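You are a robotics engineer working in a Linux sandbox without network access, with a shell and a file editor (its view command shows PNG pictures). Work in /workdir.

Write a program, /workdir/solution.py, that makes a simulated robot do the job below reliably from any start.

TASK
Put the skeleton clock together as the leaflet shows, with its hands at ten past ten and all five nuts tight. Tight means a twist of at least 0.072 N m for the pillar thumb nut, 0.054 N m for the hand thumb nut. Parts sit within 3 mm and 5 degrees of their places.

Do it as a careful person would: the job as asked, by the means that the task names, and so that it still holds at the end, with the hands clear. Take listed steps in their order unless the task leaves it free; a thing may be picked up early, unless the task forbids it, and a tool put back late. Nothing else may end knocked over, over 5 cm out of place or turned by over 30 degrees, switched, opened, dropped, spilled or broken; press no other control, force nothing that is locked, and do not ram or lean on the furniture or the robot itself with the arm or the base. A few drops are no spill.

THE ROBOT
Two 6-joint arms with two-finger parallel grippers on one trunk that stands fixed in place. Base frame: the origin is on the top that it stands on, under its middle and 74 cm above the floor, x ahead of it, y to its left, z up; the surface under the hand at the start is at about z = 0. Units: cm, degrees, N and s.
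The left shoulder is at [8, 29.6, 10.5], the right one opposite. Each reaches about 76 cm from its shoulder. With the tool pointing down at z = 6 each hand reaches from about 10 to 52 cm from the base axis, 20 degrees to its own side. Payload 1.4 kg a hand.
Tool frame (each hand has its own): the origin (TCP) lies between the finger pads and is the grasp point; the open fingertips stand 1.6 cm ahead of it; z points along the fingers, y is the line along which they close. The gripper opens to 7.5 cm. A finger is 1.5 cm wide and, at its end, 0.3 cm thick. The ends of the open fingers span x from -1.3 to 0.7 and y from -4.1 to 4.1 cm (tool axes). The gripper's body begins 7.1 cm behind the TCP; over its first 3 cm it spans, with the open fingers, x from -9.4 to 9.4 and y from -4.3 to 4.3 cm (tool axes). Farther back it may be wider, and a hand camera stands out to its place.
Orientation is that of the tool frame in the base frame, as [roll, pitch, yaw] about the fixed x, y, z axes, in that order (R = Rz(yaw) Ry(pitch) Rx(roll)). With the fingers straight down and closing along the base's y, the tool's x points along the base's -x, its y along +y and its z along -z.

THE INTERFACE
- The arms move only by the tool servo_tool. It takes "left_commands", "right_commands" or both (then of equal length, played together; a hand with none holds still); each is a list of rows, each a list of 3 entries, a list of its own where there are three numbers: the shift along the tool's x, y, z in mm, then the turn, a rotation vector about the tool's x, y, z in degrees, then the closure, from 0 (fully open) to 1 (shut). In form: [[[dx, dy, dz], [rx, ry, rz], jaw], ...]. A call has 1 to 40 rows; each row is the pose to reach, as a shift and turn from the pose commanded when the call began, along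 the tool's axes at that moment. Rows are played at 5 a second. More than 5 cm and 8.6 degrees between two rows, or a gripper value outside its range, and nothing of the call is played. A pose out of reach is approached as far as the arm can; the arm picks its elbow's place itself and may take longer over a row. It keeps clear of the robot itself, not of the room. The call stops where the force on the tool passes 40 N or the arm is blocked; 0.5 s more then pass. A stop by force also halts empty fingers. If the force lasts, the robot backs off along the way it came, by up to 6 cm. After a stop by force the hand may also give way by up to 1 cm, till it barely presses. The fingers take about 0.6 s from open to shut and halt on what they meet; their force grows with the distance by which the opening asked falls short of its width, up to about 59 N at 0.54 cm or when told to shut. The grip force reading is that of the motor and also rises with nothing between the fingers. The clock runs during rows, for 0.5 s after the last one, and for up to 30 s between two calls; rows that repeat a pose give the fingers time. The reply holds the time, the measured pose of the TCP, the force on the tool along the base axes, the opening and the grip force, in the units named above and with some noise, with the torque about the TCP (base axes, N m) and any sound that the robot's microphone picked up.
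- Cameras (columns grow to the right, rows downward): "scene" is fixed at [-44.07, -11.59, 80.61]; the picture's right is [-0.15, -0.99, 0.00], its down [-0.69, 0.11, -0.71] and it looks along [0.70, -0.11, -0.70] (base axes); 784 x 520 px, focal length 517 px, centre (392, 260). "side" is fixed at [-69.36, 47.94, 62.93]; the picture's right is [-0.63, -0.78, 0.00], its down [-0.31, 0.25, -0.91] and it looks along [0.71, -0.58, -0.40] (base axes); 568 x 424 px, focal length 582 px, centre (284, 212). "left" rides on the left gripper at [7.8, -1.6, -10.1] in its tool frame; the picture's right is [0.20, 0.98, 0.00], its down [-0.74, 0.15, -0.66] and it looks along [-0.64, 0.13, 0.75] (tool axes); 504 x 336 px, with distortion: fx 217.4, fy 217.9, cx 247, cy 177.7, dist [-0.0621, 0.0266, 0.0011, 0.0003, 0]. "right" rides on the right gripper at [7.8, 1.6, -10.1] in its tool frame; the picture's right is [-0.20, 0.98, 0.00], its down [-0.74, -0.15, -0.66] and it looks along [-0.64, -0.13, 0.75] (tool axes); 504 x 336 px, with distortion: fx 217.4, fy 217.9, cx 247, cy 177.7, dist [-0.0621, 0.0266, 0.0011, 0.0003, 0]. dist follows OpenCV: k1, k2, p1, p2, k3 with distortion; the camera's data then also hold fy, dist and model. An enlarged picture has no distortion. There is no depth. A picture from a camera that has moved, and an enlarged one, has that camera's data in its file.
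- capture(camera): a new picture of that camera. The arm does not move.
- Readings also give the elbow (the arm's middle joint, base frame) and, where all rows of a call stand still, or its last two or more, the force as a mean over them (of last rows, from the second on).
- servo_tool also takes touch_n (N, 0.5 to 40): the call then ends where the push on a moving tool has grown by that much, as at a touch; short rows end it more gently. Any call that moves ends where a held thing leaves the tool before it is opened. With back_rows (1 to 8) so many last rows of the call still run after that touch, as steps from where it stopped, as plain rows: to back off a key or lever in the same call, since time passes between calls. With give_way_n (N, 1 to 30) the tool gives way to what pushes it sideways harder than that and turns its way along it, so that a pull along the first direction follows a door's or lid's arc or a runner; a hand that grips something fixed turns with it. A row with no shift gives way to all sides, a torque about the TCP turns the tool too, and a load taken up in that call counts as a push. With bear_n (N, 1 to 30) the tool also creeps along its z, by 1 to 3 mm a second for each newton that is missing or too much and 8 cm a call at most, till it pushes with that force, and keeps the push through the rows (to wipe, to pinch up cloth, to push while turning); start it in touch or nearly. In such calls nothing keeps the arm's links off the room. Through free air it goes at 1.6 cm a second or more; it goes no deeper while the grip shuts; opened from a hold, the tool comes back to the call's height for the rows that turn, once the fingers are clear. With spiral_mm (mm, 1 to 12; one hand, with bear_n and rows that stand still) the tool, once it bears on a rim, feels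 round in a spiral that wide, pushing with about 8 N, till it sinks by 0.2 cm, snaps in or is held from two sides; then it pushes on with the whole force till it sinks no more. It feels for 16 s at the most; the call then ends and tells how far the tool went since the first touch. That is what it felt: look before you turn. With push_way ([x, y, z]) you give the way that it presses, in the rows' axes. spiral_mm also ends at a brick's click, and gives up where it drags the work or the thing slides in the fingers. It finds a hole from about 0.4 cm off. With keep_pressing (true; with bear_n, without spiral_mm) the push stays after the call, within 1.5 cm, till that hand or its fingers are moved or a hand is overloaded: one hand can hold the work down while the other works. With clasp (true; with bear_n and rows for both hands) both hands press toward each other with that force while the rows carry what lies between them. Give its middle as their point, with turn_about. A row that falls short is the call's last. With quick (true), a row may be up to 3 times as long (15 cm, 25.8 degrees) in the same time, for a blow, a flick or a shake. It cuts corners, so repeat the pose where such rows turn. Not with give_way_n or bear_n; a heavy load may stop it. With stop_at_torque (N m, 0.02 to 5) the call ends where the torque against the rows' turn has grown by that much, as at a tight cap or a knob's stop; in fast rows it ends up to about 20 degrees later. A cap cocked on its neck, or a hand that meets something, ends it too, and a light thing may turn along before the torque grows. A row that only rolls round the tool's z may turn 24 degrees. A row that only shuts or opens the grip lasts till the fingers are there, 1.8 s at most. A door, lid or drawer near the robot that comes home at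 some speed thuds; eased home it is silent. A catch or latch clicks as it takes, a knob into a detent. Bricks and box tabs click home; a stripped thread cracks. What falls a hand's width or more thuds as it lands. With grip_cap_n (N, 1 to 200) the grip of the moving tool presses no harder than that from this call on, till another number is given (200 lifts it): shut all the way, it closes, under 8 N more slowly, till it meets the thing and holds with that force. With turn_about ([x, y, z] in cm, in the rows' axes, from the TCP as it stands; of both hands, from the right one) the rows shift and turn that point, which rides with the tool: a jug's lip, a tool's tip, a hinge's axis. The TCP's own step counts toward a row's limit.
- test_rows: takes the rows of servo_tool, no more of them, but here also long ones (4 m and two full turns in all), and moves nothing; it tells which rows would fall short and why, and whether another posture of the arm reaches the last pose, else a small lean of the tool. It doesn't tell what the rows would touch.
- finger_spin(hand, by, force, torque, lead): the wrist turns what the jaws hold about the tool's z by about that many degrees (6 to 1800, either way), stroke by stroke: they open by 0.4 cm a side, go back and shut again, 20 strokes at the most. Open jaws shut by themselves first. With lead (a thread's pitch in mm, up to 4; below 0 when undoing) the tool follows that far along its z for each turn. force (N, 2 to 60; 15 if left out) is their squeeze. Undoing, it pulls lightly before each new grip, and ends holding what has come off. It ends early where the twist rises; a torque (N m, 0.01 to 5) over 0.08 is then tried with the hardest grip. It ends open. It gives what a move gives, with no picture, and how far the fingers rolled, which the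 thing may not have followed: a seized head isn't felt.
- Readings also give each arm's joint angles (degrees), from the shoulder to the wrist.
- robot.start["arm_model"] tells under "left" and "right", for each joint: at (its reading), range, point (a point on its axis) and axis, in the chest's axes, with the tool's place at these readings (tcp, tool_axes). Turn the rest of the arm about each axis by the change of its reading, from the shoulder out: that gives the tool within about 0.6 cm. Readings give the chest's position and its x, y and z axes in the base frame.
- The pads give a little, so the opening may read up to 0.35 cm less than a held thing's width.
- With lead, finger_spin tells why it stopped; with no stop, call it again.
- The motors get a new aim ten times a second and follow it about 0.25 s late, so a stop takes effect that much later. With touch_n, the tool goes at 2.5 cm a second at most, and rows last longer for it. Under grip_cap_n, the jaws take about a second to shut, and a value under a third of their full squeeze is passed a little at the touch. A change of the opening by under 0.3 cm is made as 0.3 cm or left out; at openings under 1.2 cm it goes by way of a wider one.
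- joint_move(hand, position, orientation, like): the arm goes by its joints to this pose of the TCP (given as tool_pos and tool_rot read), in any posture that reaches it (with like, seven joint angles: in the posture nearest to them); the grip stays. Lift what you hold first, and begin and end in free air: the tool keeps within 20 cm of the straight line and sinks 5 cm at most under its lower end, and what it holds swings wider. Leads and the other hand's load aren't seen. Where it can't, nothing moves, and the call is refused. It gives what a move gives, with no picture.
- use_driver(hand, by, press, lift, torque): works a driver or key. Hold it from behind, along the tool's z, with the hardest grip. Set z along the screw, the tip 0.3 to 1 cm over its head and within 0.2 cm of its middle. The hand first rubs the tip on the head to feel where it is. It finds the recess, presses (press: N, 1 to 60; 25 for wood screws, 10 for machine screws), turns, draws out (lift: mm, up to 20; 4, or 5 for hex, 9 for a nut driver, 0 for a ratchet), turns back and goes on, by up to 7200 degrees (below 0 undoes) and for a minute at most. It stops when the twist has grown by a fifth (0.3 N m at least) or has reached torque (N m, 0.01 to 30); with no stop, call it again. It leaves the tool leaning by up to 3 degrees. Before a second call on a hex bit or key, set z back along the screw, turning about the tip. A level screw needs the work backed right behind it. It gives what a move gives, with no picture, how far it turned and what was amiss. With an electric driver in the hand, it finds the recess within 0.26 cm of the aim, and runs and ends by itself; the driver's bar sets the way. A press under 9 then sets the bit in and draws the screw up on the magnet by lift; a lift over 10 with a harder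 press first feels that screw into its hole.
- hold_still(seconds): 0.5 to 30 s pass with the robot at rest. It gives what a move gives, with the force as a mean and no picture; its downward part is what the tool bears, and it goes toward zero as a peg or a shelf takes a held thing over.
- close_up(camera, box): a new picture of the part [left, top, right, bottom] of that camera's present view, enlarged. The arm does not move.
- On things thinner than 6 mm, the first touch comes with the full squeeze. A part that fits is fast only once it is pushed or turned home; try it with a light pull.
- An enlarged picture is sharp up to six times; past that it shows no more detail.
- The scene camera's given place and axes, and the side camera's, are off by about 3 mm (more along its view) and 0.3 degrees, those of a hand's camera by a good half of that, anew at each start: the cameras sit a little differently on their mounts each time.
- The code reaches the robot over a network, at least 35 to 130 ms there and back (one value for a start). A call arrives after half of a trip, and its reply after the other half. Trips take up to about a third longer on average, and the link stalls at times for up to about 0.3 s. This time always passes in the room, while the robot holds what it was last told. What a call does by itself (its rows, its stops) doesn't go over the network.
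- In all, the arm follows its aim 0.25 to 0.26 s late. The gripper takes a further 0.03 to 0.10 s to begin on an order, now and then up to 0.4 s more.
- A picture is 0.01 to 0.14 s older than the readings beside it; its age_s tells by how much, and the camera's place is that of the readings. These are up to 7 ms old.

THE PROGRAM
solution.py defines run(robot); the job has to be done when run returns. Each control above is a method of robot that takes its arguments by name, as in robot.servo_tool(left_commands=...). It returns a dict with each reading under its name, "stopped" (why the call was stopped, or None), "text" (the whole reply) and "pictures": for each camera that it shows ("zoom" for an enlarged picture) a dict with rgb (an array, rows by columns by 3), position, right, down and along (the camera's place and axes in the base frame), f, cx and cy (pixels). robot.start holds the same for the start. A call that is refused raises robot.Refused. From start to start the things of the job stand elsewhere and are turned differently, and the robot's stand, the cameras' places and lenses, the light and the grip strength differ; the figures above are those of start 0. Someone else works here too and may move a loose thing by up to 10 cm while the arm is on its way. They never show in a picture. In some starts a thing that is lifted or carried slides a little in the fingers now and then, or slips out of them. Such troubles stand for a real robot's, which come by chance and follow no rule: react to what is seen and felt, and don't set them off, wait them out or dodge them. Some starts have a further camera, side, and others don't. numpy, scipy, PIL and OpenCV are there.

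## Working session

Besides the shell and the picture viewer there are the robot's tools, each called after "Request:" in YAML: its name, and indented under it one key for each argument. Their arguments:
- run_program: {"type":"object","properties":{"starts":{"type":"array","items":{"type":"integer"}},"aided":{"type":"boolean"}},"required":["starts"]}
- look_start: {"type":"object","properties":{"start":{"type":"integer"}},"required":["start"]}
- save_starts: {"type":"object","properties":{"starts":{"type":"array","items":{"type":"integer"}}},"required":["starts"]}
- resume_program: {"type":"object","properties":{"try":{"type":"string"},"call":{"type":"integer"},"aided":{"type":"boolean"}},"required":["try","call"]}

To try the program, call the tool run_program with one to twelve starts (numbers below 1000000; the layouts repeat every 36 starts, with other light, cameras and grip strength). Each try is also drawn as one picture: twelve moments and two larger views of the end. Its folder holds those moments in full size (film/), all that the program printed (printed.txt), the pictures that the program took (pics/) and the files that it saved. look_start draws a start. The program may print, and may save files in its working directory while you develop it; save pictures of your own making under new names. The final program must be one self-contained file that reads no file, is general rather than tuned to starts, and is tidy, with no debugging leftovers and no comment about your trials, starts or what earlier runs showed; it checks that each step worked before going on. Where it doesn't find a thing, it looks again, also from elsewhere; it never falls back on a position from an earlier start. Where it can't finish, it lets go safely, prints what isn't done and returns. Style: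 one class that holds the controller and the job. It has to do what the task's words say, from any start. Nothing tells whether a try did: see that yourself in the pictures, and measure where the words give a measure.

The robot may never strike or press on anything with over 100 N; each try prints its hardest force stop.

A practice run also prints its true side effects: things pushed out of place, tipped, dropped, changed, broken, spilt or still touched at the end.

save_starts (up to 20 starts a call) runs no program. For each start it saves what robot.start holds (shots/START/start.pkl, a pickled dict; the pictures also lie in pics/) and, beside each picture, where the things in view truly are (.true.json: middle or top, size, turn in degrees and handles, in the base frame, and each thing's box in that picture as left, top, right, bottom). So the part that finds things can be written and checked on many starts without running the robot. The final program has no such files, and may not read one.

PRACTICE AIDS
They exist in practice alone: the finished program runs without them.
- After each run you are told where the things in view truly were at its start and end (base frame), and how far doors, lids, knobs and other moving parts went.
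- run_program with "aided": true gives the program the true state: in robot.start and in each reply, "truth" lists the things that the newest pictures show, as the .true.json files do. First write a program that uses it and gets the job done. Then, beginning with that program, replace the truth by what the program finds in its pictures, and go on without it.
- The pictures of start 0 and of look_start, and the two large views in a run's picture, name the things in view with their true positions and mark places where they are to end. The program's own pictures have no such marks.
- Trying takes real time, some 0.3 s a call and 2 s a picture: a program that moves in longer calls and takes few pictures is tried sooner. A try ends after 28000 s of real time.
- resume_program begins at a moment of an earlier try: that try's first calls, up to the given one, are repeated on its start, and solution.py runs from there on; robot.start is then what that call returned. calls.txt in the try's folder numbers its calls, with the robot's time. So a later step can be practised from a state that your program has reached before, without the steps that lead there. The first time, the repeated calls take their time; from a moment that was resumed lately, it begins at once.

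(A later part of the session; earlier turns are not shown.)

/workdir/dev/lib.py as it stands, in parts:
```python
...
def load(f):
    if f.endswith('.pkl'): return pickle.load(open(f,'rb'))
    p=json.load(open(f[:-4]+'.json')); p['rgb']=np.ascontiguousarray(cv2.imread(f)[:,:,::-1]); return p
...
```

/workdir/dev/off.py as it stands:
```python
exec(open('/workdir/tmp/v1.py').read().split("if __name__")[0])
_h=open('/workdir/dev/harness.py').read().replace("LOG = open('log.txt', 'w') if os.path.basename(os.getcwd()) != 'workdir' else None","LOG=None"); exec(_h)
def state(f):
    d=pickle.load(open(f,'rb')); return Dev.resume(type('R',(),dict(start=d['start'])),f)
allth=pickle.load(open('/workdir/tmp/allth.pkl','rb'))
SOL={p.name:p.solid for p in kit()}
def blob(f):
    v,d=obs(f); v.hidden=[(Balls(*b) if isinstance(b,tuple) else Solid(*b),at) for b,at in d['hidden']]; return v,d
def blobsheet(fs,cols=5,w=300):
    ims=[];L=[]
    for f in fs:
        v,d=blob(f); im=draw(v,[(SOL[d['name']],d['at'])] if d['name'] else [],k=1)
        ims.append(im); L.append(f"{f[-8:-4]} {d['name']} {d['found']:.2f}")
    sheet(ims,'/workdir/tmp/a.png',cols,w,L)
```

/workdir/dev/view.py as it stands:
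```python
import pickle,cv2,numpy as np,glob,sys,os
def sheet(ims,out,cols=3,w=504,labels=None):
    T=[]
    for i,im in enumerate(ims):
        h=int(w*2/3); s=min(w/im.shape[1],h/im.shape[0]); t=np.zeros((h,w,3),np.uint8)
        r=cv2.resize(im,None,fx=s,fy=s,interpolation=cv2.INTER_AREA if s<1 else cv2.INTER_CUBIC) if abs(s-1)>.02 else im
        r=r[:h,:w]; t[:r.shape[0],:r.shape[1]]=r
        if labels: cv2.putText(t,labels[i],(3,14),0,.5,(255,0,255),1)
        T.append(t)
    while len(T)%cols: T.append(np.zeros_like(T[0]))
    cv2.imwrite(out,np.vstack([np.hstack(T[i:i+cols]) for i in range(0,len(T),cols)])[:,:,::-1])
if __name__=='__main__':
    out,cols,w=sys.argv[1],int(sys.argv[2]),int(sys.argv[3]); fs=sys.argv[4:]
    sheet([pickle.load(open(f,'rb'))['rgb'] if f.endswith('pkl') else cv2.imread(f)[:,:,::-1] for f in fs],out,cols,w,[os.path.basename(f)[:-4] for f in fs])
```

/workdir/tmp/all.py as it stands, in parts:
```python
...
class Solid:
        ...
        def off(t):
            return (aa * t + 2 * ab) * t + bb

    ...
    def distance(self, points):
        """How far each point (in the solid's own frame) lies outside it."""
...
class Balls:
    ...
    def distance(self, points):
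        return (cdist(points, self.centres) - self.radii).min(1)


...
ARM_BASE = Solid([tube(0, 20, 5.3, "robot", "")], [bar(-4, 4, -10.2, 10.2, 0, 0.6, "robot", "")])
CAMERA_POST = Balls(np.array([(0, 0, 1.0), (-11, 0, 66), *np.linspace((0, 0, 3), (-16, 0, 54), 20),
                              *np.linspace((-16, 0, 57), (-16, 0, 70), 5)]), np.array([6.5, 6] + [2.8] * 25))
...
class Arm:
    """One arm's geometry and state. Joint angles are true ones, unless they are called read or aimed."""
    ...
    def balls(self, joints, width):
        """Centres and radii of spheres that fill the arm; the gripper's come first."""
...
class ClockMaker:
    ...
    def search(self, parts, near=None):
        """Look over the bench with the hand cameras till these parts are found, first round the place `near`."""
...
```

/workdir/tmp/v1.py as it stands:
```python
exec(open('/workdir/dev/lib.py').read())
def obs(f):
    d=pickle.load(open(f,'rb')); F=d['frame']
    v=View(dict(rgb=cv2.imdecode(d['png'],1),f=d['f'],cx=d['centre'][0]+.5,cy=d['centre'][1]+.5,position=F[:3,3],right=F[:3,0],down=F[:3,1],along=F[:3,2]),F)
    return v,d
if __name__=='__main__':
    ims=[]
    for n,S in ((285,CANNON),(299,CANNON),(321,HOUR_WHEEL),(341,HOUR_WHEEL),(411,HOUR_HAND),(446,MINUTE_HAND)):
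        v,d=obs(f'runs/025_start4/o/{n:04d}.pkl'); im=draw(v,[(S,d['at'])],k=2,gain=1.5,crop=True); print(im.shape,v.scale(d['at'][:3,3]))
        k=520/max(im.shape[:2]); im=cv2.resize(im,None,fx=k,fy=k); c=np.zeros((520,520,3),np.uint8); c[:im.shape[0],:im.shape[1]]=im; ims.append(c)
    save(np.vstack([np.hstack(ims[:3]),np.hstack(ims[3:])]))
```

```bash
cd /workdir && sed -n '/^\[45[0-9] /,/^\[470 /p' runs/038_start3/log.txt | cut -c1-150 | head -30; grep "plan\|RESULT" runs/038_start3/log.txt | cut -c1-200
```

```text
[450 t626 c69]   see held [0.41 1.  ] [-0.03  0.02  0.03 -0.22  0.16 -0.06]
[450 t626 c69] off [-0.18  0.47  1.25  0.55  0.41 -0.02] [1.3, -3.0, 4.5]
[452 t630 c70]   see board 0.6996303817107059 [-0.03 -0.01  0.01 -0.    0.03  0.11]
[453 t630 c70]   see held [0.42 1.  ] [ 0.03 -0.02 -0.01 -0.53 -0.68  0.04]
[453 t630 c70] off [-0.2   0.6   1.22  0.35 -0.13  0.02] [1.8, -2.4, 3.5]
[455 t634 c70]   see board 0.7307168664500626 [-0.02 -0.02  0.03 -0.05  0.02  0.1 ]
[456 t634 c70]   see held [0.4 1. ] [ 0.   -0.01 -0.01 -0.3  -0.33  0.01]
[456 t634 c70] off [-0.26  0.65  1.2   1.04  0.08 -0.05] [2.2, -3.0, 4.2]
[458 t639 c70]   see board 0.7295932011692344 [-0.   -0.01  0.04 -0.06  0.02  0.04]
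[459 t639 c70]   see held [0.43 1.  ] [-0.03  0.01  0.04 -0.28  0.   -0.04]
[459 t639 c70] off [-0.23  0.52  1.23  0.8   0.35 -0.1 ] [1.7, -2.9, 4.8]
[461 t643 c70]   see board 0.7491896878863976 [-0.03  0.    0.04 -0.04  0.08  0.07]
[462 t643 c70]   see held [0.4 1. ] [ 0.   -0.01  0.01 -0.33 -0.17 -0.02]
[462 t643 c70] off [-0.18  0.47  1.24  0.49  0.18 -0.12] [2.2, -3.5, 4.9]
[464 t647 c70]   see board 0.7403975485480287 [-0.01 -0.01  0.01  0.   -0.01 -0.01]
[465 t647 c70]   see held [0.44 1.  ] [-0.01  0.01  0.02 -0.23 -0.16 -0.01]
[465 t647 c70] off [-0.19  0.49  1.27  0.71  0.28  0.25] [2.6, -4.0, 4.8]
[467 t651 c70]   see board 0.7412431642177807 [-0.    0.01  0.03 -0.    0.06  0.06]
[468 t651 c70]   see held [0.44 1.  ] [-0.   -0.01  0.02 -0.69 -0.02 -0.08]
[468 t651 c70] off [-0.21  0.53  1.26  0.59  0.33  0.03] [1.5, -3.5, 4.9]
[468 t651 c70] TROUBLE the minute wheel does not go onto its pin
[471 t659 c71]   see held [0.57 1.  ] [ 0.1  -0.22 -0.03 -1.98 -0.13 -0.03]
[473 t662 c71]   see held [0.59 1.  ] [ 0.11 -0.16  0.01 -0.21 -0.64  0.11]
[474 t665 c71] set down [-0.31  0.44  0.01]
[477 t669 c71]   see minute wheel [0.61 0.57] [ 0.33 -0.23  0.05  0.2   0.54  0.07]
[479 t672 c72] plan minute wheel left True [27.44 -9.43  8.32] 16.0 [-82.99  24.44   6.37 -47.11   0.69   8.92] [-63.07  36.4  -30.12 -20.4    4.77  2
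[482 t677 c72]   see minute wheel [0.6  0.53] [ 0.04  0.05 -0.01  0.25 -0.29  0.01]
[484 t681 c72]   see minute wheel [0.63 0.56] [-0.3   0.02 -0.07  0.19  0.01 -0.31]
[484 t681 c72] pick miss [-0.1  -0.24 -0.47]
[486 t684 c72]   see minute wheel [0.63 0.56] [ 0.02  0.02 -0.02  0.08 -0.07  0.01]
[147 t192 c46] plan barrel left True [22.25 -9.26  2.6 ] 8.0 [ 10.99  24.71   5.72 -28.95 -11.96  64.9 ] [-71.13  36.98 -22.41 -18.43  -8.14 -58.12]
[181 t246 c48] RESULT barrel [-0.    0.02  0.01  0.25  0.08  0.  ]
[181 t246 c48] plan large wheel right True [25.42 -8.23  2.6 ] 32.0 [ 64.65  19.93  10.04 -61.27  -0.87  -4.34] [ 49.81 -15.62  43.21 -58.7    1.37   0.01]
[212 t298 c50] RESULT large wheel [ 0.01  0.   -0.01  0.02 -0.06  0.  ]
[212 t298 c50] plan copper wheel left True [28.04 -6.67  2.6 ] 8.0 [-16.02  35.47 -14.07 -27.7   -0.41   1.48] [-58.46  38.11 -25.69 -16.94   4.57  48.73]
[243 t343 c52] RESULT copper wheel [-0.02 -0.03  0.04  0.29 -0.08  0.  ]
[243 t343 c53] plan anchor left True [23.41 -5.01  2.6 ] 16.0 [ 17.33 -39.81  54.58 -14.17 -15.32 -85.68] [-65.31  21.46  -1.79 -34.85   1.45  10.86]
[273 t384 c54] RESULT anchor [-0.05  0.02  0.05  0.15  0.16  0.46]
[273 t384 c55] plan escape wheel left True [25.99 -4.78  2.6 ] 16.0 [-89.11 -30.45  50.7  -31.62  10.02  43.72] [-61.17  24.65  -6.37 -30.45 -11.33 -36.76]
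[306 t426 c57] RESULT escape wheel [-0.01  0.02  0.01  0.31 -0.08  0.  ]
[306 t426 c58] plan front plate right True [25.44 -8.2   7.1 ] 8.0 [  1.59  -3.8   41.66 -43.96   2.24  12.88] [ 52.59   5.64  15.02 -25.71   6.69  42.6 ]
[336 t461 c61] plan front plate right True [25.44 -8.2   7.1 ] 16.0 [ -0.43 -10.73  48.13 -49.45   8.1   29.29] [ 48.92   1.47  19.17 -27.53  15.23  60.55]
[350 t479 c63] plan front plate right True [25.44 -8.2   7.1 ] 8.0 [ 13.3    9.96  27.95 -44.3    1.59   5.16] [ 52.59   5.64  15.02 -25.71   6.69  42.6 ]
[412 t561 c67] RESULT front plate [-0.04  0.09 -0.07 -0.11  0.04  0.05]
[412 t561 c67] plan minute wheel left True [27.48 -9.46  8.32] 16.0 [-52.09 -37.3   60.46 -28.15 -15.67 -66.58] [-62.86  35.97 -29.41 -21.8    0.72   8.43]
[479 t672 c72] plan minute wheel left True [27.44 -9.43  8.32] 16.0 [-82.99  24.44   6.37 -47.11   0.69   8.92] [-63.07  36.4  -30.12 -20.4    4.77  23.24]
[550 t782 c77] plan minute wheel left True [27.39 -9.38  8.32] 24.0 [-82.27  17.32  17.66 -59.4   -4.16  -5.7 ] [-64.47  27.47 -15.22 -33.65   8.34  23.61]
[619 t873 c82] RESULT minute wheel [-0.04 -0.04  0.01  0.34  0.18  0.  ]
[619 t873 c82] plan cannon pinion right True [25.33 -8.13  8.32] 16.0 [ 32.05  17.64  15.22 -47.41  -3.31 -16.28] [ 50.02  -1.8   17.4  -30.72   1.4    0.11]
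[638 t902 c84] plan cannon pinion right True [25.33 -8.13  8.32] 16.0 [ 31.74  17.67  14.87 -47.69   0.75  -1.52] [ 50.02  -1.8   17.4  -30.72   1.4    0.11]
[668 t941 c86] RESULT cannon pinion [-0.04 -0.01  0.03  0.13 -0.72 -0.  ]
[668 t941 c86] plan hour wheel left True [25.36 -8.15  8.82] 16.0 [-76.31  -8.62  43.5  -50.48  -0.73   1.97] [-64.61  30.29 -21.98 -23.57   1.21  10.17]
[725 t1020 c90] RESULT hour wheel [-0.04  0.08 -0.09 -0.08 -0.32 -0.  ]
[725 t1020 c91] plan dial right True [25.37 -8.13  7.4 ] 8.0 [-42.93 -13.99  47.8  -39.17   3.8   33.41] [ 57.1    9.01   8.04 -23.77  -1.49 -21.54]
[756 t1068 c93] RESULT dial [ 0.    0.04 -0.16  0.11  0.38  0.13]
[756 t1068 c94] plan hour hand right True [25.34 -8.14 10.22] 16.0 [-22.7   39.95 -13.72 -40.92  -2.14  -6.51] [ 49.76  -1.71  16.29 -29.44   4.24   9.89]
[792 t1115 c96] RESULT hour hand [ 0.   -0.01 -0.1   0.2  -0.29  0.51]
[792 t1115 c97] plan minute hand right True [25.34 -8.17 11.02] 8.0 [-35.92  34.47  -5.42 -30.22   6.64  71.74] [ 46.66   4.87   7.71 -16.11  -5.32 -55.95]
[822 t1157 c99] RESULT minute hand [-0.02  0.02  0.06 -0.72  0.23  3.73]
[822 t1157 c100] plan minute hand right True [25.31 -8.16 11.02] 16.0 [ 49.87  -1.89  14.58 -27.8    2.52   3.91] [ 49.95  -1.9   14.73 -27.98   1.47   0.23]
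[852 t1193 c101] RESULT minute hand [-0.01  0.01 -0.44 -0.15  0.84 -0.41]
[852 t1193 c102] plan hand nut right True [25.33 -8.19 11.82] 16.0 [  2.59  32.11  -1.39 -44.74  -0.35  -2.11] [ 49.87  -1.84  12.89 -26.2    1.5    0.29]
[885 t1239 c104] RESULT hand nut [ 0.02 -0.02  0.53  0.1   0.07 -0.  ]
```

```bash
cd /workdir && cat > tmp/b1.py <<'EOF'
exec(open('/workdir/dev/off.py').read())
import re
st,out=pickle.load(open('runs/039_start3/probe.pkl','rb'))
A={n:Arm(n,st) for n in('left','right')}
rows=[]
for i,(n,qs,t) in enumerate(out):
    a=A[n]; m=re.search(r'short: row ([\d, ]+) \(',t)
    bad=set(map(int,m.group(1).split(','))) if m else set()
    if any(b<=9 for b in bad): continue
    first=min(bad) if bad else None
    why=re.search(r'\(row \d+: ([^;]*)',t).group(1) if m else ''
    q=qs[first-2] if first else qs[-1]
    c,r=a.balls(q,3.0)
    d=CAMERA_POST.distance(c)-r; k=d.argmin()
    db=ARM_BASE.distance(c[:-10]-a.base*[1,1,0])-r[:-10]; kb=db.argmin()
    own=(np.linalg.norm(c[:-10,None]-c[None,-5:],axis=2)-r[:-10,None]-r[-5:]).min()
    rows.append((i%260%3==2,first is not None,d[k],k,c[k],r[k],db[kb],kb,own,why,c,r))
pickle.dump(rows,open('tmp/body.pkl','wb'))
for own in (False,True):
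  for hit in (True,False):
    R=[x for x in rows if x[0]==own and x[1]==hit]
    print(own,hit,len(R),np.percentile([x[6] if own else x[2] for x in R],[0,5,25,50,75,95,100]))
R=sorted([x for x in rows if not x[0] and x[1]],key=lambda x:-x[2])
for x in R[:25]: print(round(x[2],1),x[3],x[4],x[5],x[9][:30])
R=sorted([x for x in rows if x[0] and x[1]],key=lambda x:-min(x[6],x[8]))
for x in R[:12]: print(round(x[6],1),x[7],round(x[8],1),x[10][x[7]],x[9][:30])
EOF
python3 tmp/b1.py
```

```text
False True 134 [-3.24 -1.89 -0.61  0.06  1.44 10.51 14.63]
False False 131 [-1.77  0.29  2.35  4.51  6.92 12.18 19.46]
True True 72 [-3.   -0.94  0.37  0.75  1.37  2.74  3.44]
True False 73 [-3.   -0.93  1.23  2.26  3.65  5.61  8.83]
14.6 34 [18.64  9.83  3.95] 0.15 joint 6 at its end (1 is at th
13.5 25 [ 15.62 -12.21   9.6 ] 1.6 the arm would meet the robot's
12.8 8 [18.22  3.71 10.32] 1.5 joint 6 at its end (1 is at th
12.5 8 [16.95 -6.79 10.32] 1.5 joint 6 at its end (1 is at th
11.6 31 [14.08 -8.49  9.03] 0.15 joint 6 at its end (1 is at th
11.6 31 [ 14.81 -10.6    2.03] 0.15 the arm would meet the robot's
10.8 34 [ 10.55 -13.82   1.95] 0.15 the arm would meet the robot's
10.4 88 [ 6.42 14.39  9.59] 1.0700000000000003 the arm would meet the robot's
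9.5 58 [ 10.74 -11.78   4.38] 0.32018867924528305 the arm would meet the robot's
9.2 31 [ 7.52 -4.91 15.95] 0.15 joint 4 at its end (1 is at th
9.0 40 [15.11 -2.34  4.32] 0.18735849056603773 the arm would meet the robot's
8.2 34 [14.54 -1.06  3.75] 0.15 the arm would meet the robot's
8.2 34 [  9.01 -11.7    2.03] 0.15 the arm would meet the robot's
7.5 32 [  9.1  -10.48   3.8 ] 0.15 the arm would meet the robot's
7.1 8 [ 8.75  6.85 11.15] 1.5 the arm would meet the robot's
6.9 7 [12.77  0.29  8.83] 1.6 joint 6 at its end (1 is at th
6.5 8 [11.98  1.05  9.15] 1.5 the arm would meet the robot's
6.4 34 [11.21  6.57  1.86] 0.15 the arm would meet the robot's
6.1 31 [ 9.62 -8.23  2.03] 0.15 the arm would meet the robot's
4.8 10 [ 1.1   4.1  26.66] 1.5 the arm would meet the robot's
4.0 10 [ 1.07  3.78 24.32] 1.5 joint 4 at its end (1 is at th
4.0 7 [9.9  5.87 4.78] 1.6 joint 6 at its end (1 is at th
3.9 85 [8.89 1.24 8.18] 1.0700000000000003 the arm would meet the robot's
3.6 32 [ 6.57 -3.12  8.18] 0.15 the arm would meet the robot's
3.2 34 [ 6.3  -0.07  8.6 ] 0.15 the arm would meet the robot's
3.4 29 4.9 [ 7.14 41.45  4.19] the arm would meet the robot's
3.4 29 4.6 [  5.01 -41.55   4.12] the arm would meet the robot's
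3.1 2 8.9 [10.73 19.38  5.72] the arm would meet the robot's
2.9 34 3.3 [12.83 40.96  3.63] the arm would meet the robot's
2.6 23 4.4 [ 6.36 39.51 14.22] the arm would meet the robot's
2.3 2 6.6 [ 9.1  41.66  4.88] the arm would meet the robot's
2.3 11 4.9 [11.24 22.48 10.06] the arm would meet the robot's
2.2 49 5.2 [  4.86 -42.62   3.08] the arm would meet the robot's
2.2 23 3.5 [13.61 25.07 12.25] the arm would meet the robot's
1.8 46 4.2 [ 12.04 -38.54   2.54] the arm would meet the robot's
1.7 44 5.9 [  7.62 -17.96   2.49] the arm would meet the robot's
1.6 31 5.1 [  6.15 -42.     2.4 ] the arm would meet the robot's
```

```bash
cd /workdir && cat > tmp/b1.py <<'EOF'
exec(open('/workdir/dev/off.py').read())
import re
st,out=pickle.load(open('runs/039_start3/probe.pkl','rb'))
A={n:Arm(n,st) for n in('left','right')}
rows=[]
for i,(n,qs,t) in enumerate(out):
    a=A[n]; m=re.search(r'short: row ([\d, ]+) \(',t)
    bad=set(map(int,m.group(1).split(','))) if m else set()
    if any(b<=9 for b in bad): continue
    first=min(bad) if bad else None
    why=re.search(r'\(row \d+: ([^;]*)',t).group(1) if m else ''
    if first and 'body' not in why: continue
    q=qs[first-2] if first else qs[-1]
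    c,r=a.balls(q,3.0)
    d=CAMERA_POST.distance(c)-r; k=d.argmin()
    db=ARM_BASE.distance(c[:-10]-a.base*[1,1,0])-r[:-10]; kb=db.argmin()
    do=(ARM_BASE.distance(c+a.base*[-1,1,0])-r).min()
    own=(np.linalg.norm(c[:-10,None]-c[None,-5:],axis=2)-r[:-10,None]-r[-5:]).min()
    rows.append((i%260%3==2,first is not None,d[k],k,c[k],r[k],db[kb],kb,own,do,c,r,np.degrees(q),n,t,first))
pickle.dump(rows,open('tmp/body.pkl','wb'))
R=sorted([x for x in rows if not x[0] and x[1]],key=lambda x:-x[2])
for x in R[:32]: print(x[13][0],round(x[2],1),x[3],x[4].round(),'own',round(x[6],1),round(x[8],1),'other',round(x[9],1),x[12].round(),x[15],re.search('short by [^;)]*',x[14]).group(0)[9:])
print(np.percentile([x[2] for x in R],[0,5,25,50,75,85,95,100]))
EOF
python3 tmp/b1.py
```

```text
r 13.5 25 [ 16. -12.  10.] own 3.6 8.3 other 25.7 [ 54. -28.  65. -75.  -6.  -8.] 19 0.5 cm and 1.0 degrees
r 11.6 31 [ 15. -11.   2.] own 6.0 11.2 other 26.5 [ 35.   4.  42. -28.  49. 113.] 30 0.4 cm and 295.0 degrees
r 10.8 34 [ 11. -14.   2.] own 1.8 5.4 other 31.5 [ 37. -21.  59. -26.  44. 108.] 37 0.2 cm and 351.0 degrees
l 10.4 88 [ 6. 14. 10.] own 1.9 4.9 other 29.1 [-61. -36.  61. -38. -21. -58.] 17 0.5 cm and 2.0 degrees
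r 9.5 58 [ 11. -12.   4.] own 3.1 7.5 other 28.2 [ 55. -26.  57. -36.  32.  82.] 18 0.3 cm and 324.0 degrees
l 9.0 40 [15. -2.  4.] own 13.2 17.6 other 12.1 [-63.  14.  18. -39. -31. -76.] 19 0.4 cm and 250.0 degrees
l 8.2 34 [15. -1.  4.] own 12.5 17.6 other 12.6 [-63.  11.  22. -40. -31. -75.] 39 0.4 cm and 249.0 degrees
r 8.2 34 [  9. -12.   2.] own 2.8 5.6 other 30.2 [ 41. -24.  63. -35.  51.  96.] 16 0.5 cm and 2.0 degrees
r 7.5 32 [  9. -10.   4.] own 1.4 3.8 other 29.1 [  26.  -33.   75.  -49.   44. -101.] 26 0.4 cm and 1.0 degrees
l 7.1 8 [ 9.  7. 11.] own 3.7 8.3 other 22.3 [-78. -16.  46. -31.   0. -63.] 10 0.3 cm and 317.0 degrees
r 6.5 8 [12.  1.  9.] own 13.1 18.4 other 12.8 [ 71.  15.  20. -36.   0.  69.] 22 0.3 cm and 238.0 degrees
l 6.4 34 [11.  7.  2.] own 7.4 13.7 other 20.9 [-57.  -5.  45. -45. -39. -82.] 16 0.5 cm and 308.0 degrees
r 6.1 31 [10. -8.  2.] own 5.2 11.2 other 24.1 [ 49.  -6.  51. -43.  51.  92.] 12 0.3 cm and 315.0 degrees
l 4.8 10 [ 1.  4. 27.] own 11.1 12.2 other 20.5 [-81. -14.  18. -22. -27. -56.] 31 0.2 cm and 265.0 degrees
r 3.9 85 [9. 1. 8.] own 10.2 17.5 other 11.9 [ 77.  13.  23. -39.   7.  63.] 21 0.4 cm and 250.0 degrees
l 3.6 32 [ 7. -3.  8.] own 11.1 17.3 other 13.4 [-70.  -0.  29. -52. -47. -60.] 25 0.5 cm and 258.0 degrees
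l 3.2 34 [ 6. -0.  9.] own 14.1 15.5 other 14.8 [-81.   1.  19. -33. -20. -57.] 34 0.4 cm and 249.0 degrees
l 2.7 90 [ 2.  6. 19.] own 2.5 4.1 other 22.1 [-99. -12.  46. -26.   8. -42.] 23 0.3 cm and 337.0 degrees
l 2.1 88 [ 5. -8.  4.] own 19.2 12.0 other 4.5 [-92.  42. -11. -13.  19. -46.] 21 0.4 cm and 289.0 degrees
r 1.8 85 [ 4. -5.  8.] own 2.3 2.5 other 19.2 [ 89. -10.  46. -44.   0.   2.] 39 0.4 cm and 1.0 degrees
r 1.7 2 [ 5. -3. 10.] own 13.0 17.1 other 16.0 [ 73.   5.  32. -49. -21. -58.] 31 0.3 cm and 1.0 degrees
r 1.7 30 [ 4. -1.  8.] own 13.7 15.3 other 15.9 [ 72.  13.  15. -15.  22. -59.] 21 0.4 cm and 1.0 degrees
l 1.7 88 [6. 2. 8.] own 10.2 9.9 other 15.8 [-82.   2.  35. -43.  -5. -42.] 19 0.7 cm and 2.0 degrees
l 1.5 32 [ 3. -2.  8.] own 15.8 14.3 other 13.6 [-92.   5.  15. -34.   8.  29.] 32 0.4 cm and 1.0 degrees
r 1.4 2 [ 4. -1. 10.] own 8.6 13.4 other 16.3 [  78.    1.   33.  -26.  -31. -105.] 34 0.5 cm and 1.0 degrees
l 1.4 2 [ 4.  2. 10.] own 6.7 12.2 other 18.8 [-75.  -3.  40. -32.  24. 101.] 25 0.5 cm and 1.0 degrees
l 1.4 32 [3. 3. 8.] own 12.0 12.4 other 17.6 [-103.  -16.   37.  -44.   22.   40.] 21 0.6 cm and 1.0 degrees
r 1.3 32 [3. 2. 8.] own 19.0 17.2 other 12.5 [ 92.  15.   3. -17.  -8. -94.] 12 0.5 cm and 1.0 degrees
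r 1.3 65 [3. 6. 6.] own 12.3 16.7 other 9.0 [ 89.   5.  34. -75.  14.  17.] 22 0.7 cm and 1.0 degrees
r 1.2 2 [ 3.  1. 11.] own 8.3 13.1 other 16.3 [  76.    1.   35.  -31.  -15. -108.] 23 0.7 cm and 1.0 degrees
r 1.2 2 [-1. -3. 23.] own 15.5 15.0 other 12.5 [ 80.  16.   6. -14.   9. -48.] 23 0.8 cm and 2.0 degrees
l 1.1 90 [ 2.  4. 19.] own 8.5 12.6 other 19.4 [-99. -11.  57. -71.  46.  57.] 11 0.4 cm and 1.0 degrees
[-3.24 -1.92 -0.63 -0.04  1.15  2.1   8.19 13.51]
```

```bash
cd /workdir && sed -n '/^\[41[2-9] /,/^\[447 /p' runs/038_start3/log.txt | grep "off\|miss\|held" | cut -c1-130 | head -24; python3 dev/view.py tmp/a.png 3 500 runs/038_start3/o/{0452,0453,0467,0468}.jpg $(ls runs/038_start3/o/05[23][0-9].jpg | tail -4 | head -2)
```

```text
[417 t579 c68] pick miss [ 0.17 -0.5   0.58]
[419 t583 c68] pick miss [ 0.18 -0.39  0.44]
[421 t586 c68] pick miss [ 0.1  -0.13  0.14]
[423 t589 c68] down miss [ 0.15 -0.16 -0.03]
[426 t592 c68]   see held [0.54 1.  ] [ 0.01 -0.13 -0.13  0.61  0.52 -0.2 ]
[429 t598 c68]   see held [0.51 1.  ] [ 0.   -0.01 -0.01 -0.21 -0.06 -0.02]
[429 t598 c68] off [-1.01 -0.06  4.49 -0.83  0.13 -0.13] [-1.6, 3.2, -1.9]
[432 t602 c68]   see held [0.5 1. ] [ 0.01  0.   -0.   -0.3   0.15 -0.09]
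[432 t602 c68] off [-0.99 -0.12  2.23 -0.76  0.34 -0.69] [2.4, -3.9, 1.7]
[435 t606 c69]   see held [0.46 1.  ] [ 0.01 -0.01 -0.02  0.37  0.17  0.03]
[435 t606 c69] off [-0.57  0.22  1.49  0.27  0.21 -0.29] [2.5, -4.5, 0.8]
[438 t610 c69]   see held [0.43 1.  ] [ 0.   -0.01  0.   -0.3  -0.19 -0.01]
[438 t610 c69] off [-0.24  0.3   1.29  0.05  0.22 -0.09] [1.6, -3.6, 1.2]
[441 t614 c69]   see held [0.45 1.  ] [ 0.03 -0.02 -0.02 -0.37 -0.52  0.04]
[441 t614 c69] off [-0.2   0.48  1.23  0.55 -0.29 -0.04] [2.7, -3.9, 1.2]
[444 t618 c69]   see held [0.42 1.  ] [ 0.   -0.02  0.   -0.19 -0.22  0.01]
[444 t618 c69] off [-0.16  0.5   1.22  0.61  0.23  0.02] [3.0, -3.0, 3.1]
[447 t622 c69]   see held [0.45 1.  ] [ 0.01 -0.    0.   -0.26 -0.31  0.02]
```

View /workdir/tmp/a.png

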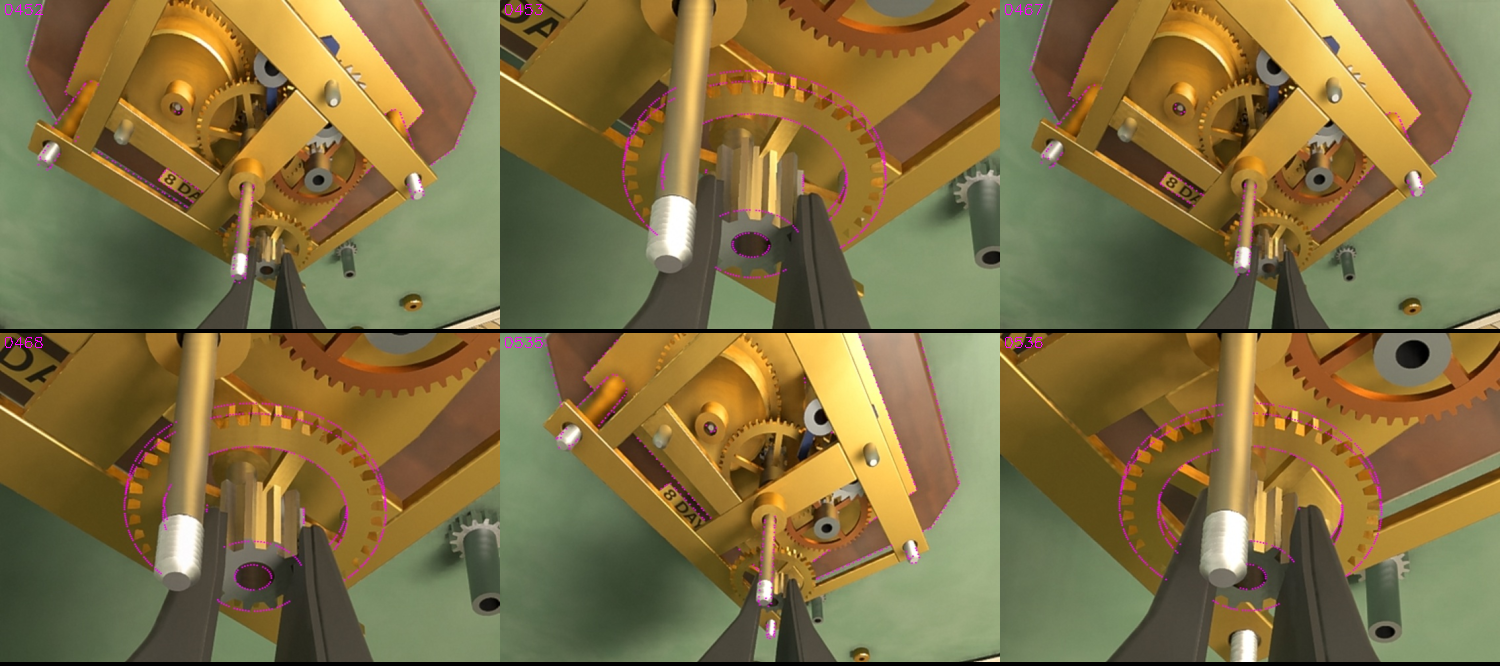

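```bash
cd /workdir && cat > dev/lg.sh <<'EOF'
#!/bin/bash
# lg.sh RUN START FROM TO [pattern]
awk -v a=$3 -v b=$4 '{ if (match($0,/^\[[0-9]+/)) n=substr($0,2,RLENGTH-1)+0; if (n>=a && n<=b) print }' /workdir/runs/$1_start$2/log.txt | grep -v "see board\|blob\|closing" | grep "${5:-.}" | sed 's/ c[0-9]*\]/]/; s/  */ /g' | cut -c1-${W:-125}
EOF
chmod +x dev/lg.sh; dev/lg.sh 038 6 340 386 "off\|plan\|miss\|TROU"; echo; dev/lg.sh 038 6 490 565 "off\|plan\|miss\|TROU\|held\|set down"; echo;  dev/lg.sh 038 26 495 551 "off\|plan\|miss\|TROU"
```

```text
[341 t462] pick miss [-0.29 0.06 -0.29]
[343 t466] pick miss [-0.09 0.04 -0.09]
[345 t468] down miss [-0.06 0.02 0. ]
[351 t480] off [-0.44 -0.54 3.83 -1.44 -0.01 0.45] [-0.1, 1.4, -0.7]
[354 t484] off [ 0.41 -0.32 2.88 -0.87 -0.18 -0.36] [1.5, -5.1, 0.6]
[357 t488] off [ 0.04 -0.35 2.76 -0.84 -0.07 -0.17] [1.2, -5.6, 1.3]
[360 t492] off [-0.03 -0.16 2.7 -0.26 0.04 -0.13] [1.0, -4.8, 0.3]
[363 t496] off [-0.01 -0.16 2.65 -0.74 -0.68 -0.14] [1.9, -5.1, 1.0]
[366 t500] off [-0.04 -0.12 2.84 0.05 0.41 0.26] [1.7, -4.9, 1.1]
[369 t503] off [-0.02 -0.01 1.79 -0.23 0.14 0.23] [1.9, -5.6, 0.9]
[372 t506] off [-0. 0.09 0.28 -0.1 -0.06 0.25] [2.4, -5.2, 2.5]
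[376 t512] off [-0. 0.03 0.34 -2.28 -0.05 -0.39] [0.3, 2.8, -0.3]
[380 t519] off [-0.01 0.07 0.37 -2.11 0.2 -0.71] [-1.1, 1.0, 1.2]
[385 t525] off [-0.03 0.17 0.38 -0.88 0.58 -0.35] [1.3, -3.4, 2.7]
[385 t525] TROUBLE the escape wheel does not go down to its seat

[490 t680] see held [0.58 1. ] [-0.01 0. -0.01 0.1 0.14 0.03]
[490 t680] off [-0.03 -0. -0.05 -0.18 0.01 0.26] [0.3, 2.0, 2.0]
[499 t696] plan cannon pinion left False [14.97 7.34 0.77] 120.0 [-27.17 42.01 -18.01 -44.22 10.76 27.26] [-66.36 -11.42 49.9
[503 t705] pick miss [-0.17 0.25 -0.73]
[505 t708] pick miss [-0.07 0.01 -0.15]
[507 t711] down miss [-0.11 -0.03 0. ]
[510 t714] see held [0.43 3. ] [ 0.09 -0.01 0.07 0.2 -0.66 0.08]
[512 t720] see held [0.52 1. ] [-0.03 0. -0.03 0.58 -0.02 0.02]
[514 t724] see held [0.51 1. ] [-0.05 -0. -0.03 0.03 0.15 -0.06]
[515 t726] set down [ 0.07 0.04 -0.22]
[518 t729] plan cannon pinion right True [ 22.59 -17.29 8.32] 51.0 [ 69.95 1.19 49.27 -94.6 16.5 15.59] [-12.44 -23.52 57.49 
[523 t748] pick miss [-0.06 -0.06 0.18]
[525 t752] pick miss [-0.04 0.04 0.08]
[527 t754] down miss [-0.05 -0.01 -0.03]
[530 t757] see held [0.65 1. ] [-0.07 0.14 -0. -0.66 -0.16 -0.15]
[534 t770] see held [0.75 1. ] [ 0.02 0. 0. 0.09 -0.22 -0.23]
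[534 t770] off [-0.07 0.07 7.08 0.07 -0.68 -0.46] [0.6, 0.2, 1.3]
[537 t773] see held [0.73 1. ] [-0.02 -0. 0. 0.01 0.01 0.01]
[537 t773] off [-0.04 0.17 5.06 0.47 -0.43 -0.3 ] [0.7, -0.1, 1.3]
[540 t777] see held [0.73 1. ] [0. 0. 0. 0.02 0.01 0.01]
[540 t777] off [ 0.04 -0.03 4.71 -0.02 0.15 0.28] [-0.6, 1.0, 0.6]
[543 t779] see held [0.68 3. ] [-0.07 -0.38 -0. -8.26 1.56 0.12]
[543 t779] off [-0.03 -0.03 4.51 5.48 -3.36 -0.06] [-1.0, -1.6, 2.5]
[547 t788] see held [0.69 2. ] [-0.06 -0.29 -0.06 -7.3 1.44 0.14]
[547 t788] off [ 0.05 0.13 3.94 6.11 -3.07 0.21] [0.9, -1.0, 0.2]
[550 t791] see held [0.75 2. ] [ -0.18 -0.65 -0.1 -15.44 3.78 1. ]
[550 t791] off [ 0.07 0.04 3.21 4.82 -6.25 -2.78] [-11.1, -11.1, 13.6]
[554 t801] see held [0.68 2. ] [ 0.03 0.07 0.01 1.63 -0.46 -1.23]
[554 t801] off [ 0.03 -0.1 2.83 -7.08 -4.96 -1.14] [-4.3, -7.3, 31.9]
[558 t808] see held [0.6 2. ] [ 0.01 -0.02 0.01 -0.33 -0.11 -1.02]
[558 t808] off [ 0.06 -0.1 2.73 -5.86 -4.84 -2.61] [-5.7, -16.1, 28.7]
[562 t814] see held [0.52 2. ] [ 0.03 -0. 0. -0.11 -0.08 -0.65]
[562 t814] off [ 0.09 -0.12 2.67 -6.24 -5.41 -2.38] [-1.9, -7.5, 29.0]
[562 t814] TROUBLE the cannon pinion does not go down to its seat

[496 t689] off [0.04 0.01 0.01 0.6 0.16 0.12] [3.6, -1.6, 2.3]
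[500 t693] plan hour wheel left True [40.04 2.63 8.82] 24.0 [-12.69 3.26 33.13 -60.16 -0.61 -1.89] [-38.57 22.2 -8.49 -37.64 
[504 t700] pick miss [-0.2 0.02 -0.31]
[506 t704] pick miss [-0.1 0.02 -0.05]
[508 t706] down miss [ 0. -0.01 -0.01]
[514 t713] off [0.29 0.08 7.12 0.46 0.61 0. ] [-3.2, 2.5, -3.1]
[517 t716] off [ 0.3 -0.13 4.32 -0.74 -0.67 -0.14] [3.1, -2.7, 1.7]
[520 t720] off [ 0.25 -0.13 4.05 -0.35 -0.17 0.23] [1.1, -2.3, 1.5]
[523 t724] off [ 0.03 -0.12 4.04 -0.03 0. -0.22] [3.5, -2.6, 0.8]
[526 t727] off [ 0.12 -0.23 4.2 -0.41 -0.33 0.17] [2.0, -1.6, 1.1]
[529 t731] off [ 0.08 -0.03 3.85 -0.24 -0.28 -0.18] [3.1, -2.3, 0.8]
[532 t733] off [ 0.21 0.09 2.72 -0.71 -0.45 -0.09] [2.6, -2.1, 0.8]
[535 t735] off [ 0.24 0.16 2.22 -0.29 -0.23 -0.78] [2.9, -0.8, 2.7]
[538 t737] off [ 0.23 0.16 2.2 0.44 0.7 -0.95] [2.1, 0.0, 5.4]
[542 t743] off [ 0.2 0.19 2.22 0.74 0.66 -0.84] [0.0, 2.9, 1.1]
[546 t748] off [ 0.15 0.21 2.2 0.57 0.81 -0.43] [2.0, -0.5, 5.4]
[550 t754] off [ 0.1 0.25 2.2 0.77 1.18 -0.27] [-0.2, 0.7, 1.1]
[550 t754] TROUBLE the hour wheel does not go onto its pin
```

```bash
cd /workdir && python3 dev/view.py tmp/a.png 4 400 runs/038_start6/o/{0372,0384,0385,0540,0543,0550,0557,0558}.jpg runs/038_start26/o/{0529,0535,0549,0550}.jpg
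```

```text
(no output)
```

View /workdir/tmp/a.png

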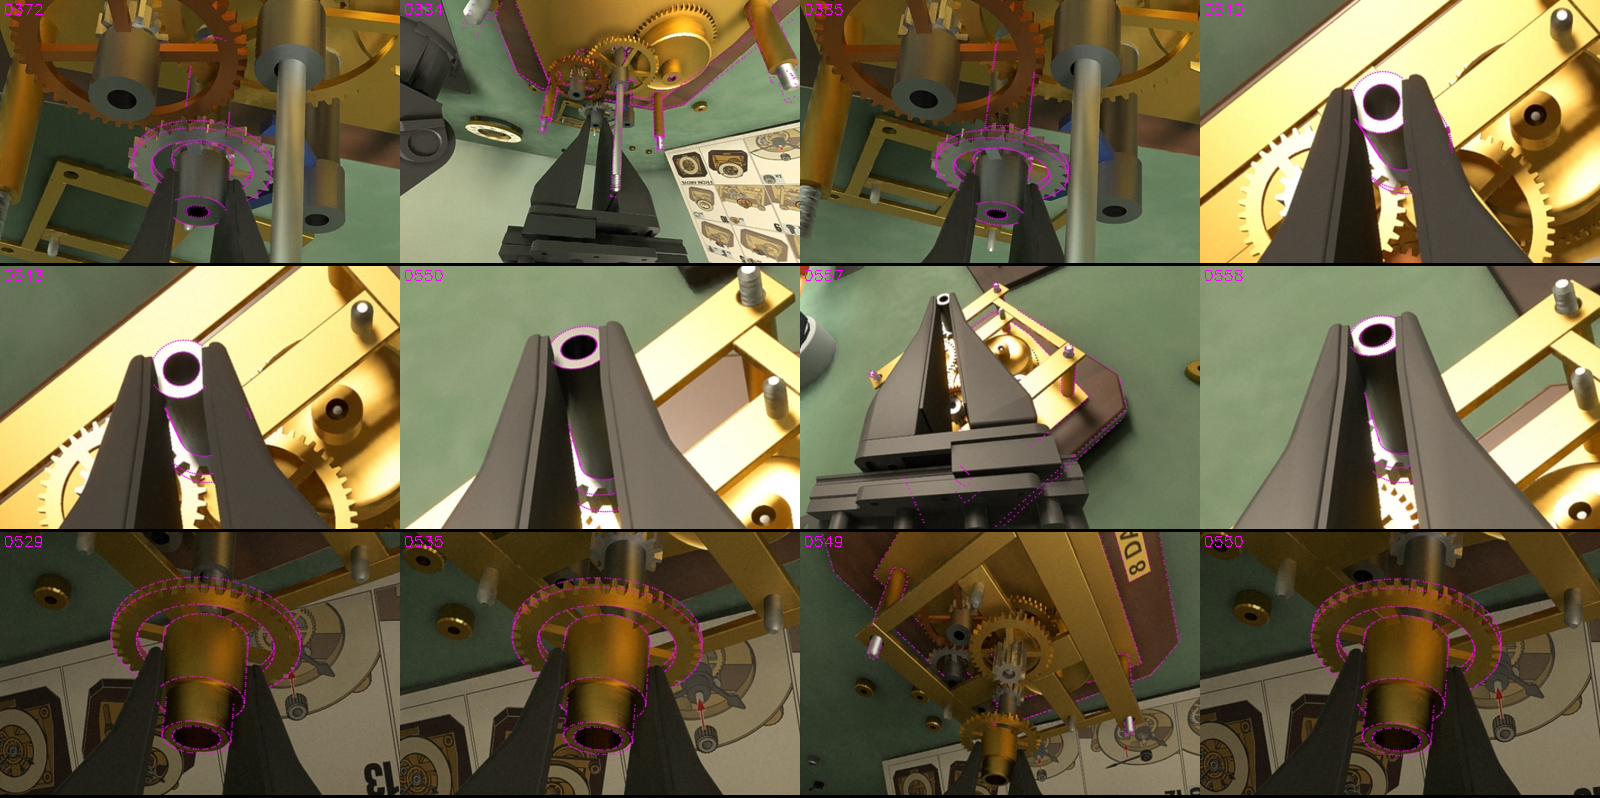

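```bash
cd /workdir && export W=190; dev/lg.sh 038 6 300 420 "plan\|RESULT"; dev/lg.sh 038 6 563 750 "plan\|RESULT\|set down\|TROU"; echo 5; dev/lg.sh 038 5 0 999 "plan esc\|RESULT esc\|set down"; echo 19; dev/lg.sh 038 19 0 999 "plan esc\|RESULT esc\|set down"; echo 33;  dev/lg.sh 038 33 0 999 "plan cop\|RESULT cop\|set down"; echo 35; dev/lg.sh 038 35 380 999 "plan\|RESULT\|set down\|TROU\|see cannon"; echo 24; dev/lg.sh 038 24 170 999 "plan\|barrel"
```

```text
[305 t403] RESULT copper wheel [-0.02 -0.03 -0.01 -0.16 0.18 -0. ]
[305 t403] plan anchor right True [ 25.28 -19.94 2.6 ] 16.0 [ 27.07 33.5 -13. -34.77 -5.9 -22.06] [ 28.59 -14.87 36.72 -36.19 6.05 21.08]
[336 t450] RESULT anchor [ 0.05 0.03 -0. 0.29 -0.24 0.11]
[336 t450] plan escape wheel left True [ 22.89 -20.82 2.6 ] 24.0 [-17.45 -0.27 30.58 -53.75 1.15 3.11] [-70.86 48.33 -42.5 -29.86 0.03 1.69]
[396 t550] plan escape wheel right True [ 22.68 -20.06 2.6 ] 16.0 [ 75. -8.11 37.89 -46.01 1.04 0.7 ] [ 32.45 -20.64 40.79 -35.3 -3.07 -11.73]
[571 t837] set down [-0.19 -0.18 -0.01]
[574 t840] plan cannon pinion right False [ 37.3 -39.34 0.76] 90.0 [ 70.23 6.26 31.44 -42.66 1.21 5.98] [-14.47 18.17 17.86 -40.35 0.11 0.76]
[590 t873] set down [-0.03 -0.02 -0.05]
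[593 t876] plan cannon pinion right True [ 22.55 -17.3 8.32] 58.0 [-14.84 -9.75 54.24 -80.65 0.68 0.84] [-14.91 -19.18 60.53 -32.16 57.62 -79.97]
[635 t940] TROUBLE the cannon pinion does not go down to its seat
[643 t959] set down [-0.26 0.08 -0.07]
[646 t962] plan cannon pinion right True [ 22.61 -17.07 8.32] 58.0 [ 2.57 -30.54 66.65 -72.51 -0.37 -0.93] [-11.27 -2.62 49.51 -22.22 54.64 -61.32]
[686 t1020] TROUBLE the cannon pinion does not go down to its seat
[695 t1041] set down [0. 0.35 0.14]
[698 t1045] plan cannon pinion right True [ 22.61 -16.96 8.32] 51.0 [ 67.87 -12.59 58.93 -88.45 -13.66 -15.48] [-11.3 -25.27 58.69 -31.6 51.06 -88.48]
[736 t1101] TROUBLE the cannon pinion does not go down to its seat
[744 t1121] set down [0.34 0.08 0.09]
5
[465 t613] plan escape wheel left False [11.83 8.06 0.58] 90.0 [ -1.83 45.79 -27.9 -32.58 -1.96 -6.12] [-77.89 -3.05 38.67 -51.12 -2.15 -4.96]
[485 t657] set down [-0.07 0.29 -0.14]
[488 t661] plan escape wheel right True [33.44 -8.88 2.6 ] 25.0 [ 72.76 -5.54 55.69 -96.77 19.49 15.97] [ 19.68 15.89 16.06 -31.51 25.41 -91.56]
[523 t718] RESULT escape wheel [-0.02 -0.01 0.01 0.2 0.57 -0. ]
19
[497 t610] set down [-0.8 0.1 0.28]
[535 t669] set down [ 0.06 -0.16 0.1 ]
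[555 t712] set down [ 0.03 -0.1 0.17]
[596 t773] plan escape wheel left True [34.55 22.07 2.6 ] 32.0 [ 72.9 18.92 35.16 -36.95 -37.73 63.91] [ -5.2 4.79 21.79 -29.6 -31.77 -82.7 ]
[632 t824] RESULT escape wheel [ 0.02 -0.05 -0.03 -0.09 0.32 -0. ]
[947 t1216] set down [-0.03 -0.11 -0.05]
33
[215 t311] plan copper wheel left False [ 33. -24. 0.] 45.0 [-69.35 6.19 34.59 -24. -2.24 3.47] [-64. 49.7 -29.29 -65.34 0.43 2.05]
[233 t345] set down [ 0.33 -0.16 0.02]
[236 t349] plan copper wheel right True [27.17 5.64 2.6 ] 8.0 [ 9.58 5.85 24.93 -37.94 0.12 3.42] [ 56.95 33.85 -18.52 -22.87 -0.22 -4.52]
[269 t397] RESULT copper wheel [-0.02 -0.03 -0.02 0.25 -0.31 0. ]
35
[391 t518] TROUBLE out of reach
[399 t533] set down [-0.04 -0.24 -0.06]
[402 t536] plan front plate right True [33.68 12.61 7.1 ] 24.0 [ 78.31 16.66 20.01 -61.1 -0.75 -3.31] [ 58. 39.34 -30.26 -32.65 -2.38 -6.55]
[442 t585] RESULT front plate [ 0.01 -0. -0.07 0.09 0.25 0.34]
[442 t585] plan minute wheel left True [31.96 10.83 8.32] 24.0 [ 14.67 38.42 -11.75 -50.53 0.31 0.1 ] [-36.94 -1.95 21.84 -42.64 -7.23 -15.46]
[483 t643] RESULT minute wheel [-0.01 -0.08 0.02 0.07 -0.13 0. ]
[485 t647] see cannon pinion [0.65 0.59] [-0.29 -0.08 0.11 0.01 0.28 -0.64]
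[487 t650] see cannon pinion [0.33 0.32] [ 0.16 0.2 0.04 0.32 -0.07 -0.41]
[487 t650] TROUBLE the cannon pinion is not where it was
[505 t676] see cannon pinion [0.7 0.56] [-0.06 -0.16 0.65 0.08 0.19 1.82]
[507 t679] see cannon pinion [0.58 0.61] [-0. 0.69 -0.14 1.03 1.67 0.99]
[507 t679] plan cannon pinion left False [12.33 4.7 0.76] 110.0 [ 16.51 0.1 43.46 -29.14 4.34 -16.88] [-78.05 22.75 16.02 -24.27 -1.08 1.94]
[509 t684] see cannon pinion [0.55 0.5 ] [-0.14 -0.36 0.01 -0.47 0.29 -0.5 ]
[511 t688] see cannon pinion [0.49 0.51] [ 0.02 0.04 -0.04 0.03 0.26 0. ]
[513 t691] see cannon pinion [0.53 0.54] [-0.04 0.03 0.12 0.1 -0.03 0.23]
[515 t693] see cannon pinion [0.56 0.55] [ 0. -0.01 -0.02 -0.04 0.07 0.18]
[523 t710] set down [-0.28 0.27 1.2 ]
[526 t714] see cannon pinion [0.57 0.52] [ 0.34 -0.11 -0.43 0.37 -0.01 -1.36]
[526 t714] plan cannon pinion left True [33.63 12.52 8.32] 58.0 [-79.25 -35.19 70.62 -78.47 1.01 1.9 ] [ -2.08 15.34 28.15 -31.78 -57.46 76.79]
[528 t721] see cannon pinion [0.49 0.52] [ 0.07 0.06 -0.26 1.89 0.35 0.59]
[530 t724] TROUBLE the arm was stopped on its way down
[533 t729] plan cannon pinion left True [33.63 12.52 8.32] 58.0 [-79.29 -33.66 68.74 -76.17 1.35 2.4 ] [ -1.57 15.62 27.83 -30.96 -57.36 75.86]
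[535 t733] see cannon pinion [0.52 0.54] [-0.06 -0.02 -0.08 0.55 0.15 -0.04]
[537 t736] TROUBLE the arm was stopped on its way down
[540 t741] plan cannon pinion left True [33.63 12.52 8.32] 58.0 [-79.46 -32.96 68.29 -75.84 1.42 2.51] [ -1.57 15.62 27.83 -30.96 -57.36 75.86]
[542 t745] see cannon pinion [0.5 0.53] [ 0.03 -0.03 -0.02 0.15 -0.03 -0.03]
[544 t749] TROUBLE the arm was stopped on its way down
[547 t754] plan cannon pinion left True [33.63 12.52 8.32] 58.0 [-79.33 -32.69 68.12 -75.82 1.3 2.39] [ -1.57 15.62 27.83 -30.96 -57.36 75.86]
[550 t759] see cannon pinion [0.53 0.53] [ 0.01 -0.02 -0.02 0.17 0.01 -0.01]
[552 t763] TROUBLE the arm was stopped on its way down
24
[178 t228] found [('barrel', 0.21, [15.0, 30.0])]
[179 t228] tipped [('barrel', 0.37, [15.0, 28.0], 147), ('barrel', 0.3, [15.0, 28.0], 147)]
[195 t255] barrel (array([15.29, 28.48, 1.42]), 147, 35)
[199 t269] see barrel [0.4 0.39] [-0.15 0.77 -0.61 0.12 -0.32 -1.02]
[201 t273] see barrel [0.37 0.3 ] [-0.18 0.14 -0.08 -0.12 0.31 1. ]
[201 t273] TROUBLE the barrel is not where it was
[214 t287] found [('barrel', 0.27, [15.0, 30.0])]
[217 t287] tipped [('barrel', 0.23, [15.0, 31.0], 147), ('barrel', 0.23, [15.0, 31.0], 147)]
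[241 t307] found [('barrel', 0.25, [14.0, 29.0])]
[243 t307] tipped [('barrel', 0.5, [15.0, 30.0], 13), ('barrel', 0.25, [14.0, 27.0], 147)]
[246 t318] see barrel [0.52 0.49] [-0.05 -0.09 0.16 1.68 0.69 0.35]
[249 t326] see barrel [0.68 0.69] [-0.06 0.23 0.14 -0.27 -0.34 -0.47]
[249 t326] TROUBLE the barrel cannot be reached
[254 t340] see barrel [0.61 0.59] [ 0.04 -0.04 -0.02 -0.81 -0.16 1.39]
[257 t349] see barrel [0.64 0.64] [-0.05 0.04 -0.13 -0.12 0.01 0.4 ]
[257 t349] TROUBLE the barrel cannot be reached
[262 t359] see barrel [0.54 0.53] [ 0.52 -0.52 0.16 -0.46 -0.75 0.16]
[264 t362] see barrel [0.62 0.67] [-0.26 0.27 -0.1 0.78 0.69 -0.8 ]
[264 t362] TROUBLE the barrel cannot be reached
[268 t368] see barrel [0.62 0.64] [-0.06 0.12 0.03 0.16 0.17 0.06]
[272 t378] see barrel [0.69 0.71] [-0.09 0.21 -0.08 -0.23 -0.01 0.23]
[272 t378] TROUBLE the barrel cannot be reached
<run_path>.Trouble: the barrel cannot be reached
```

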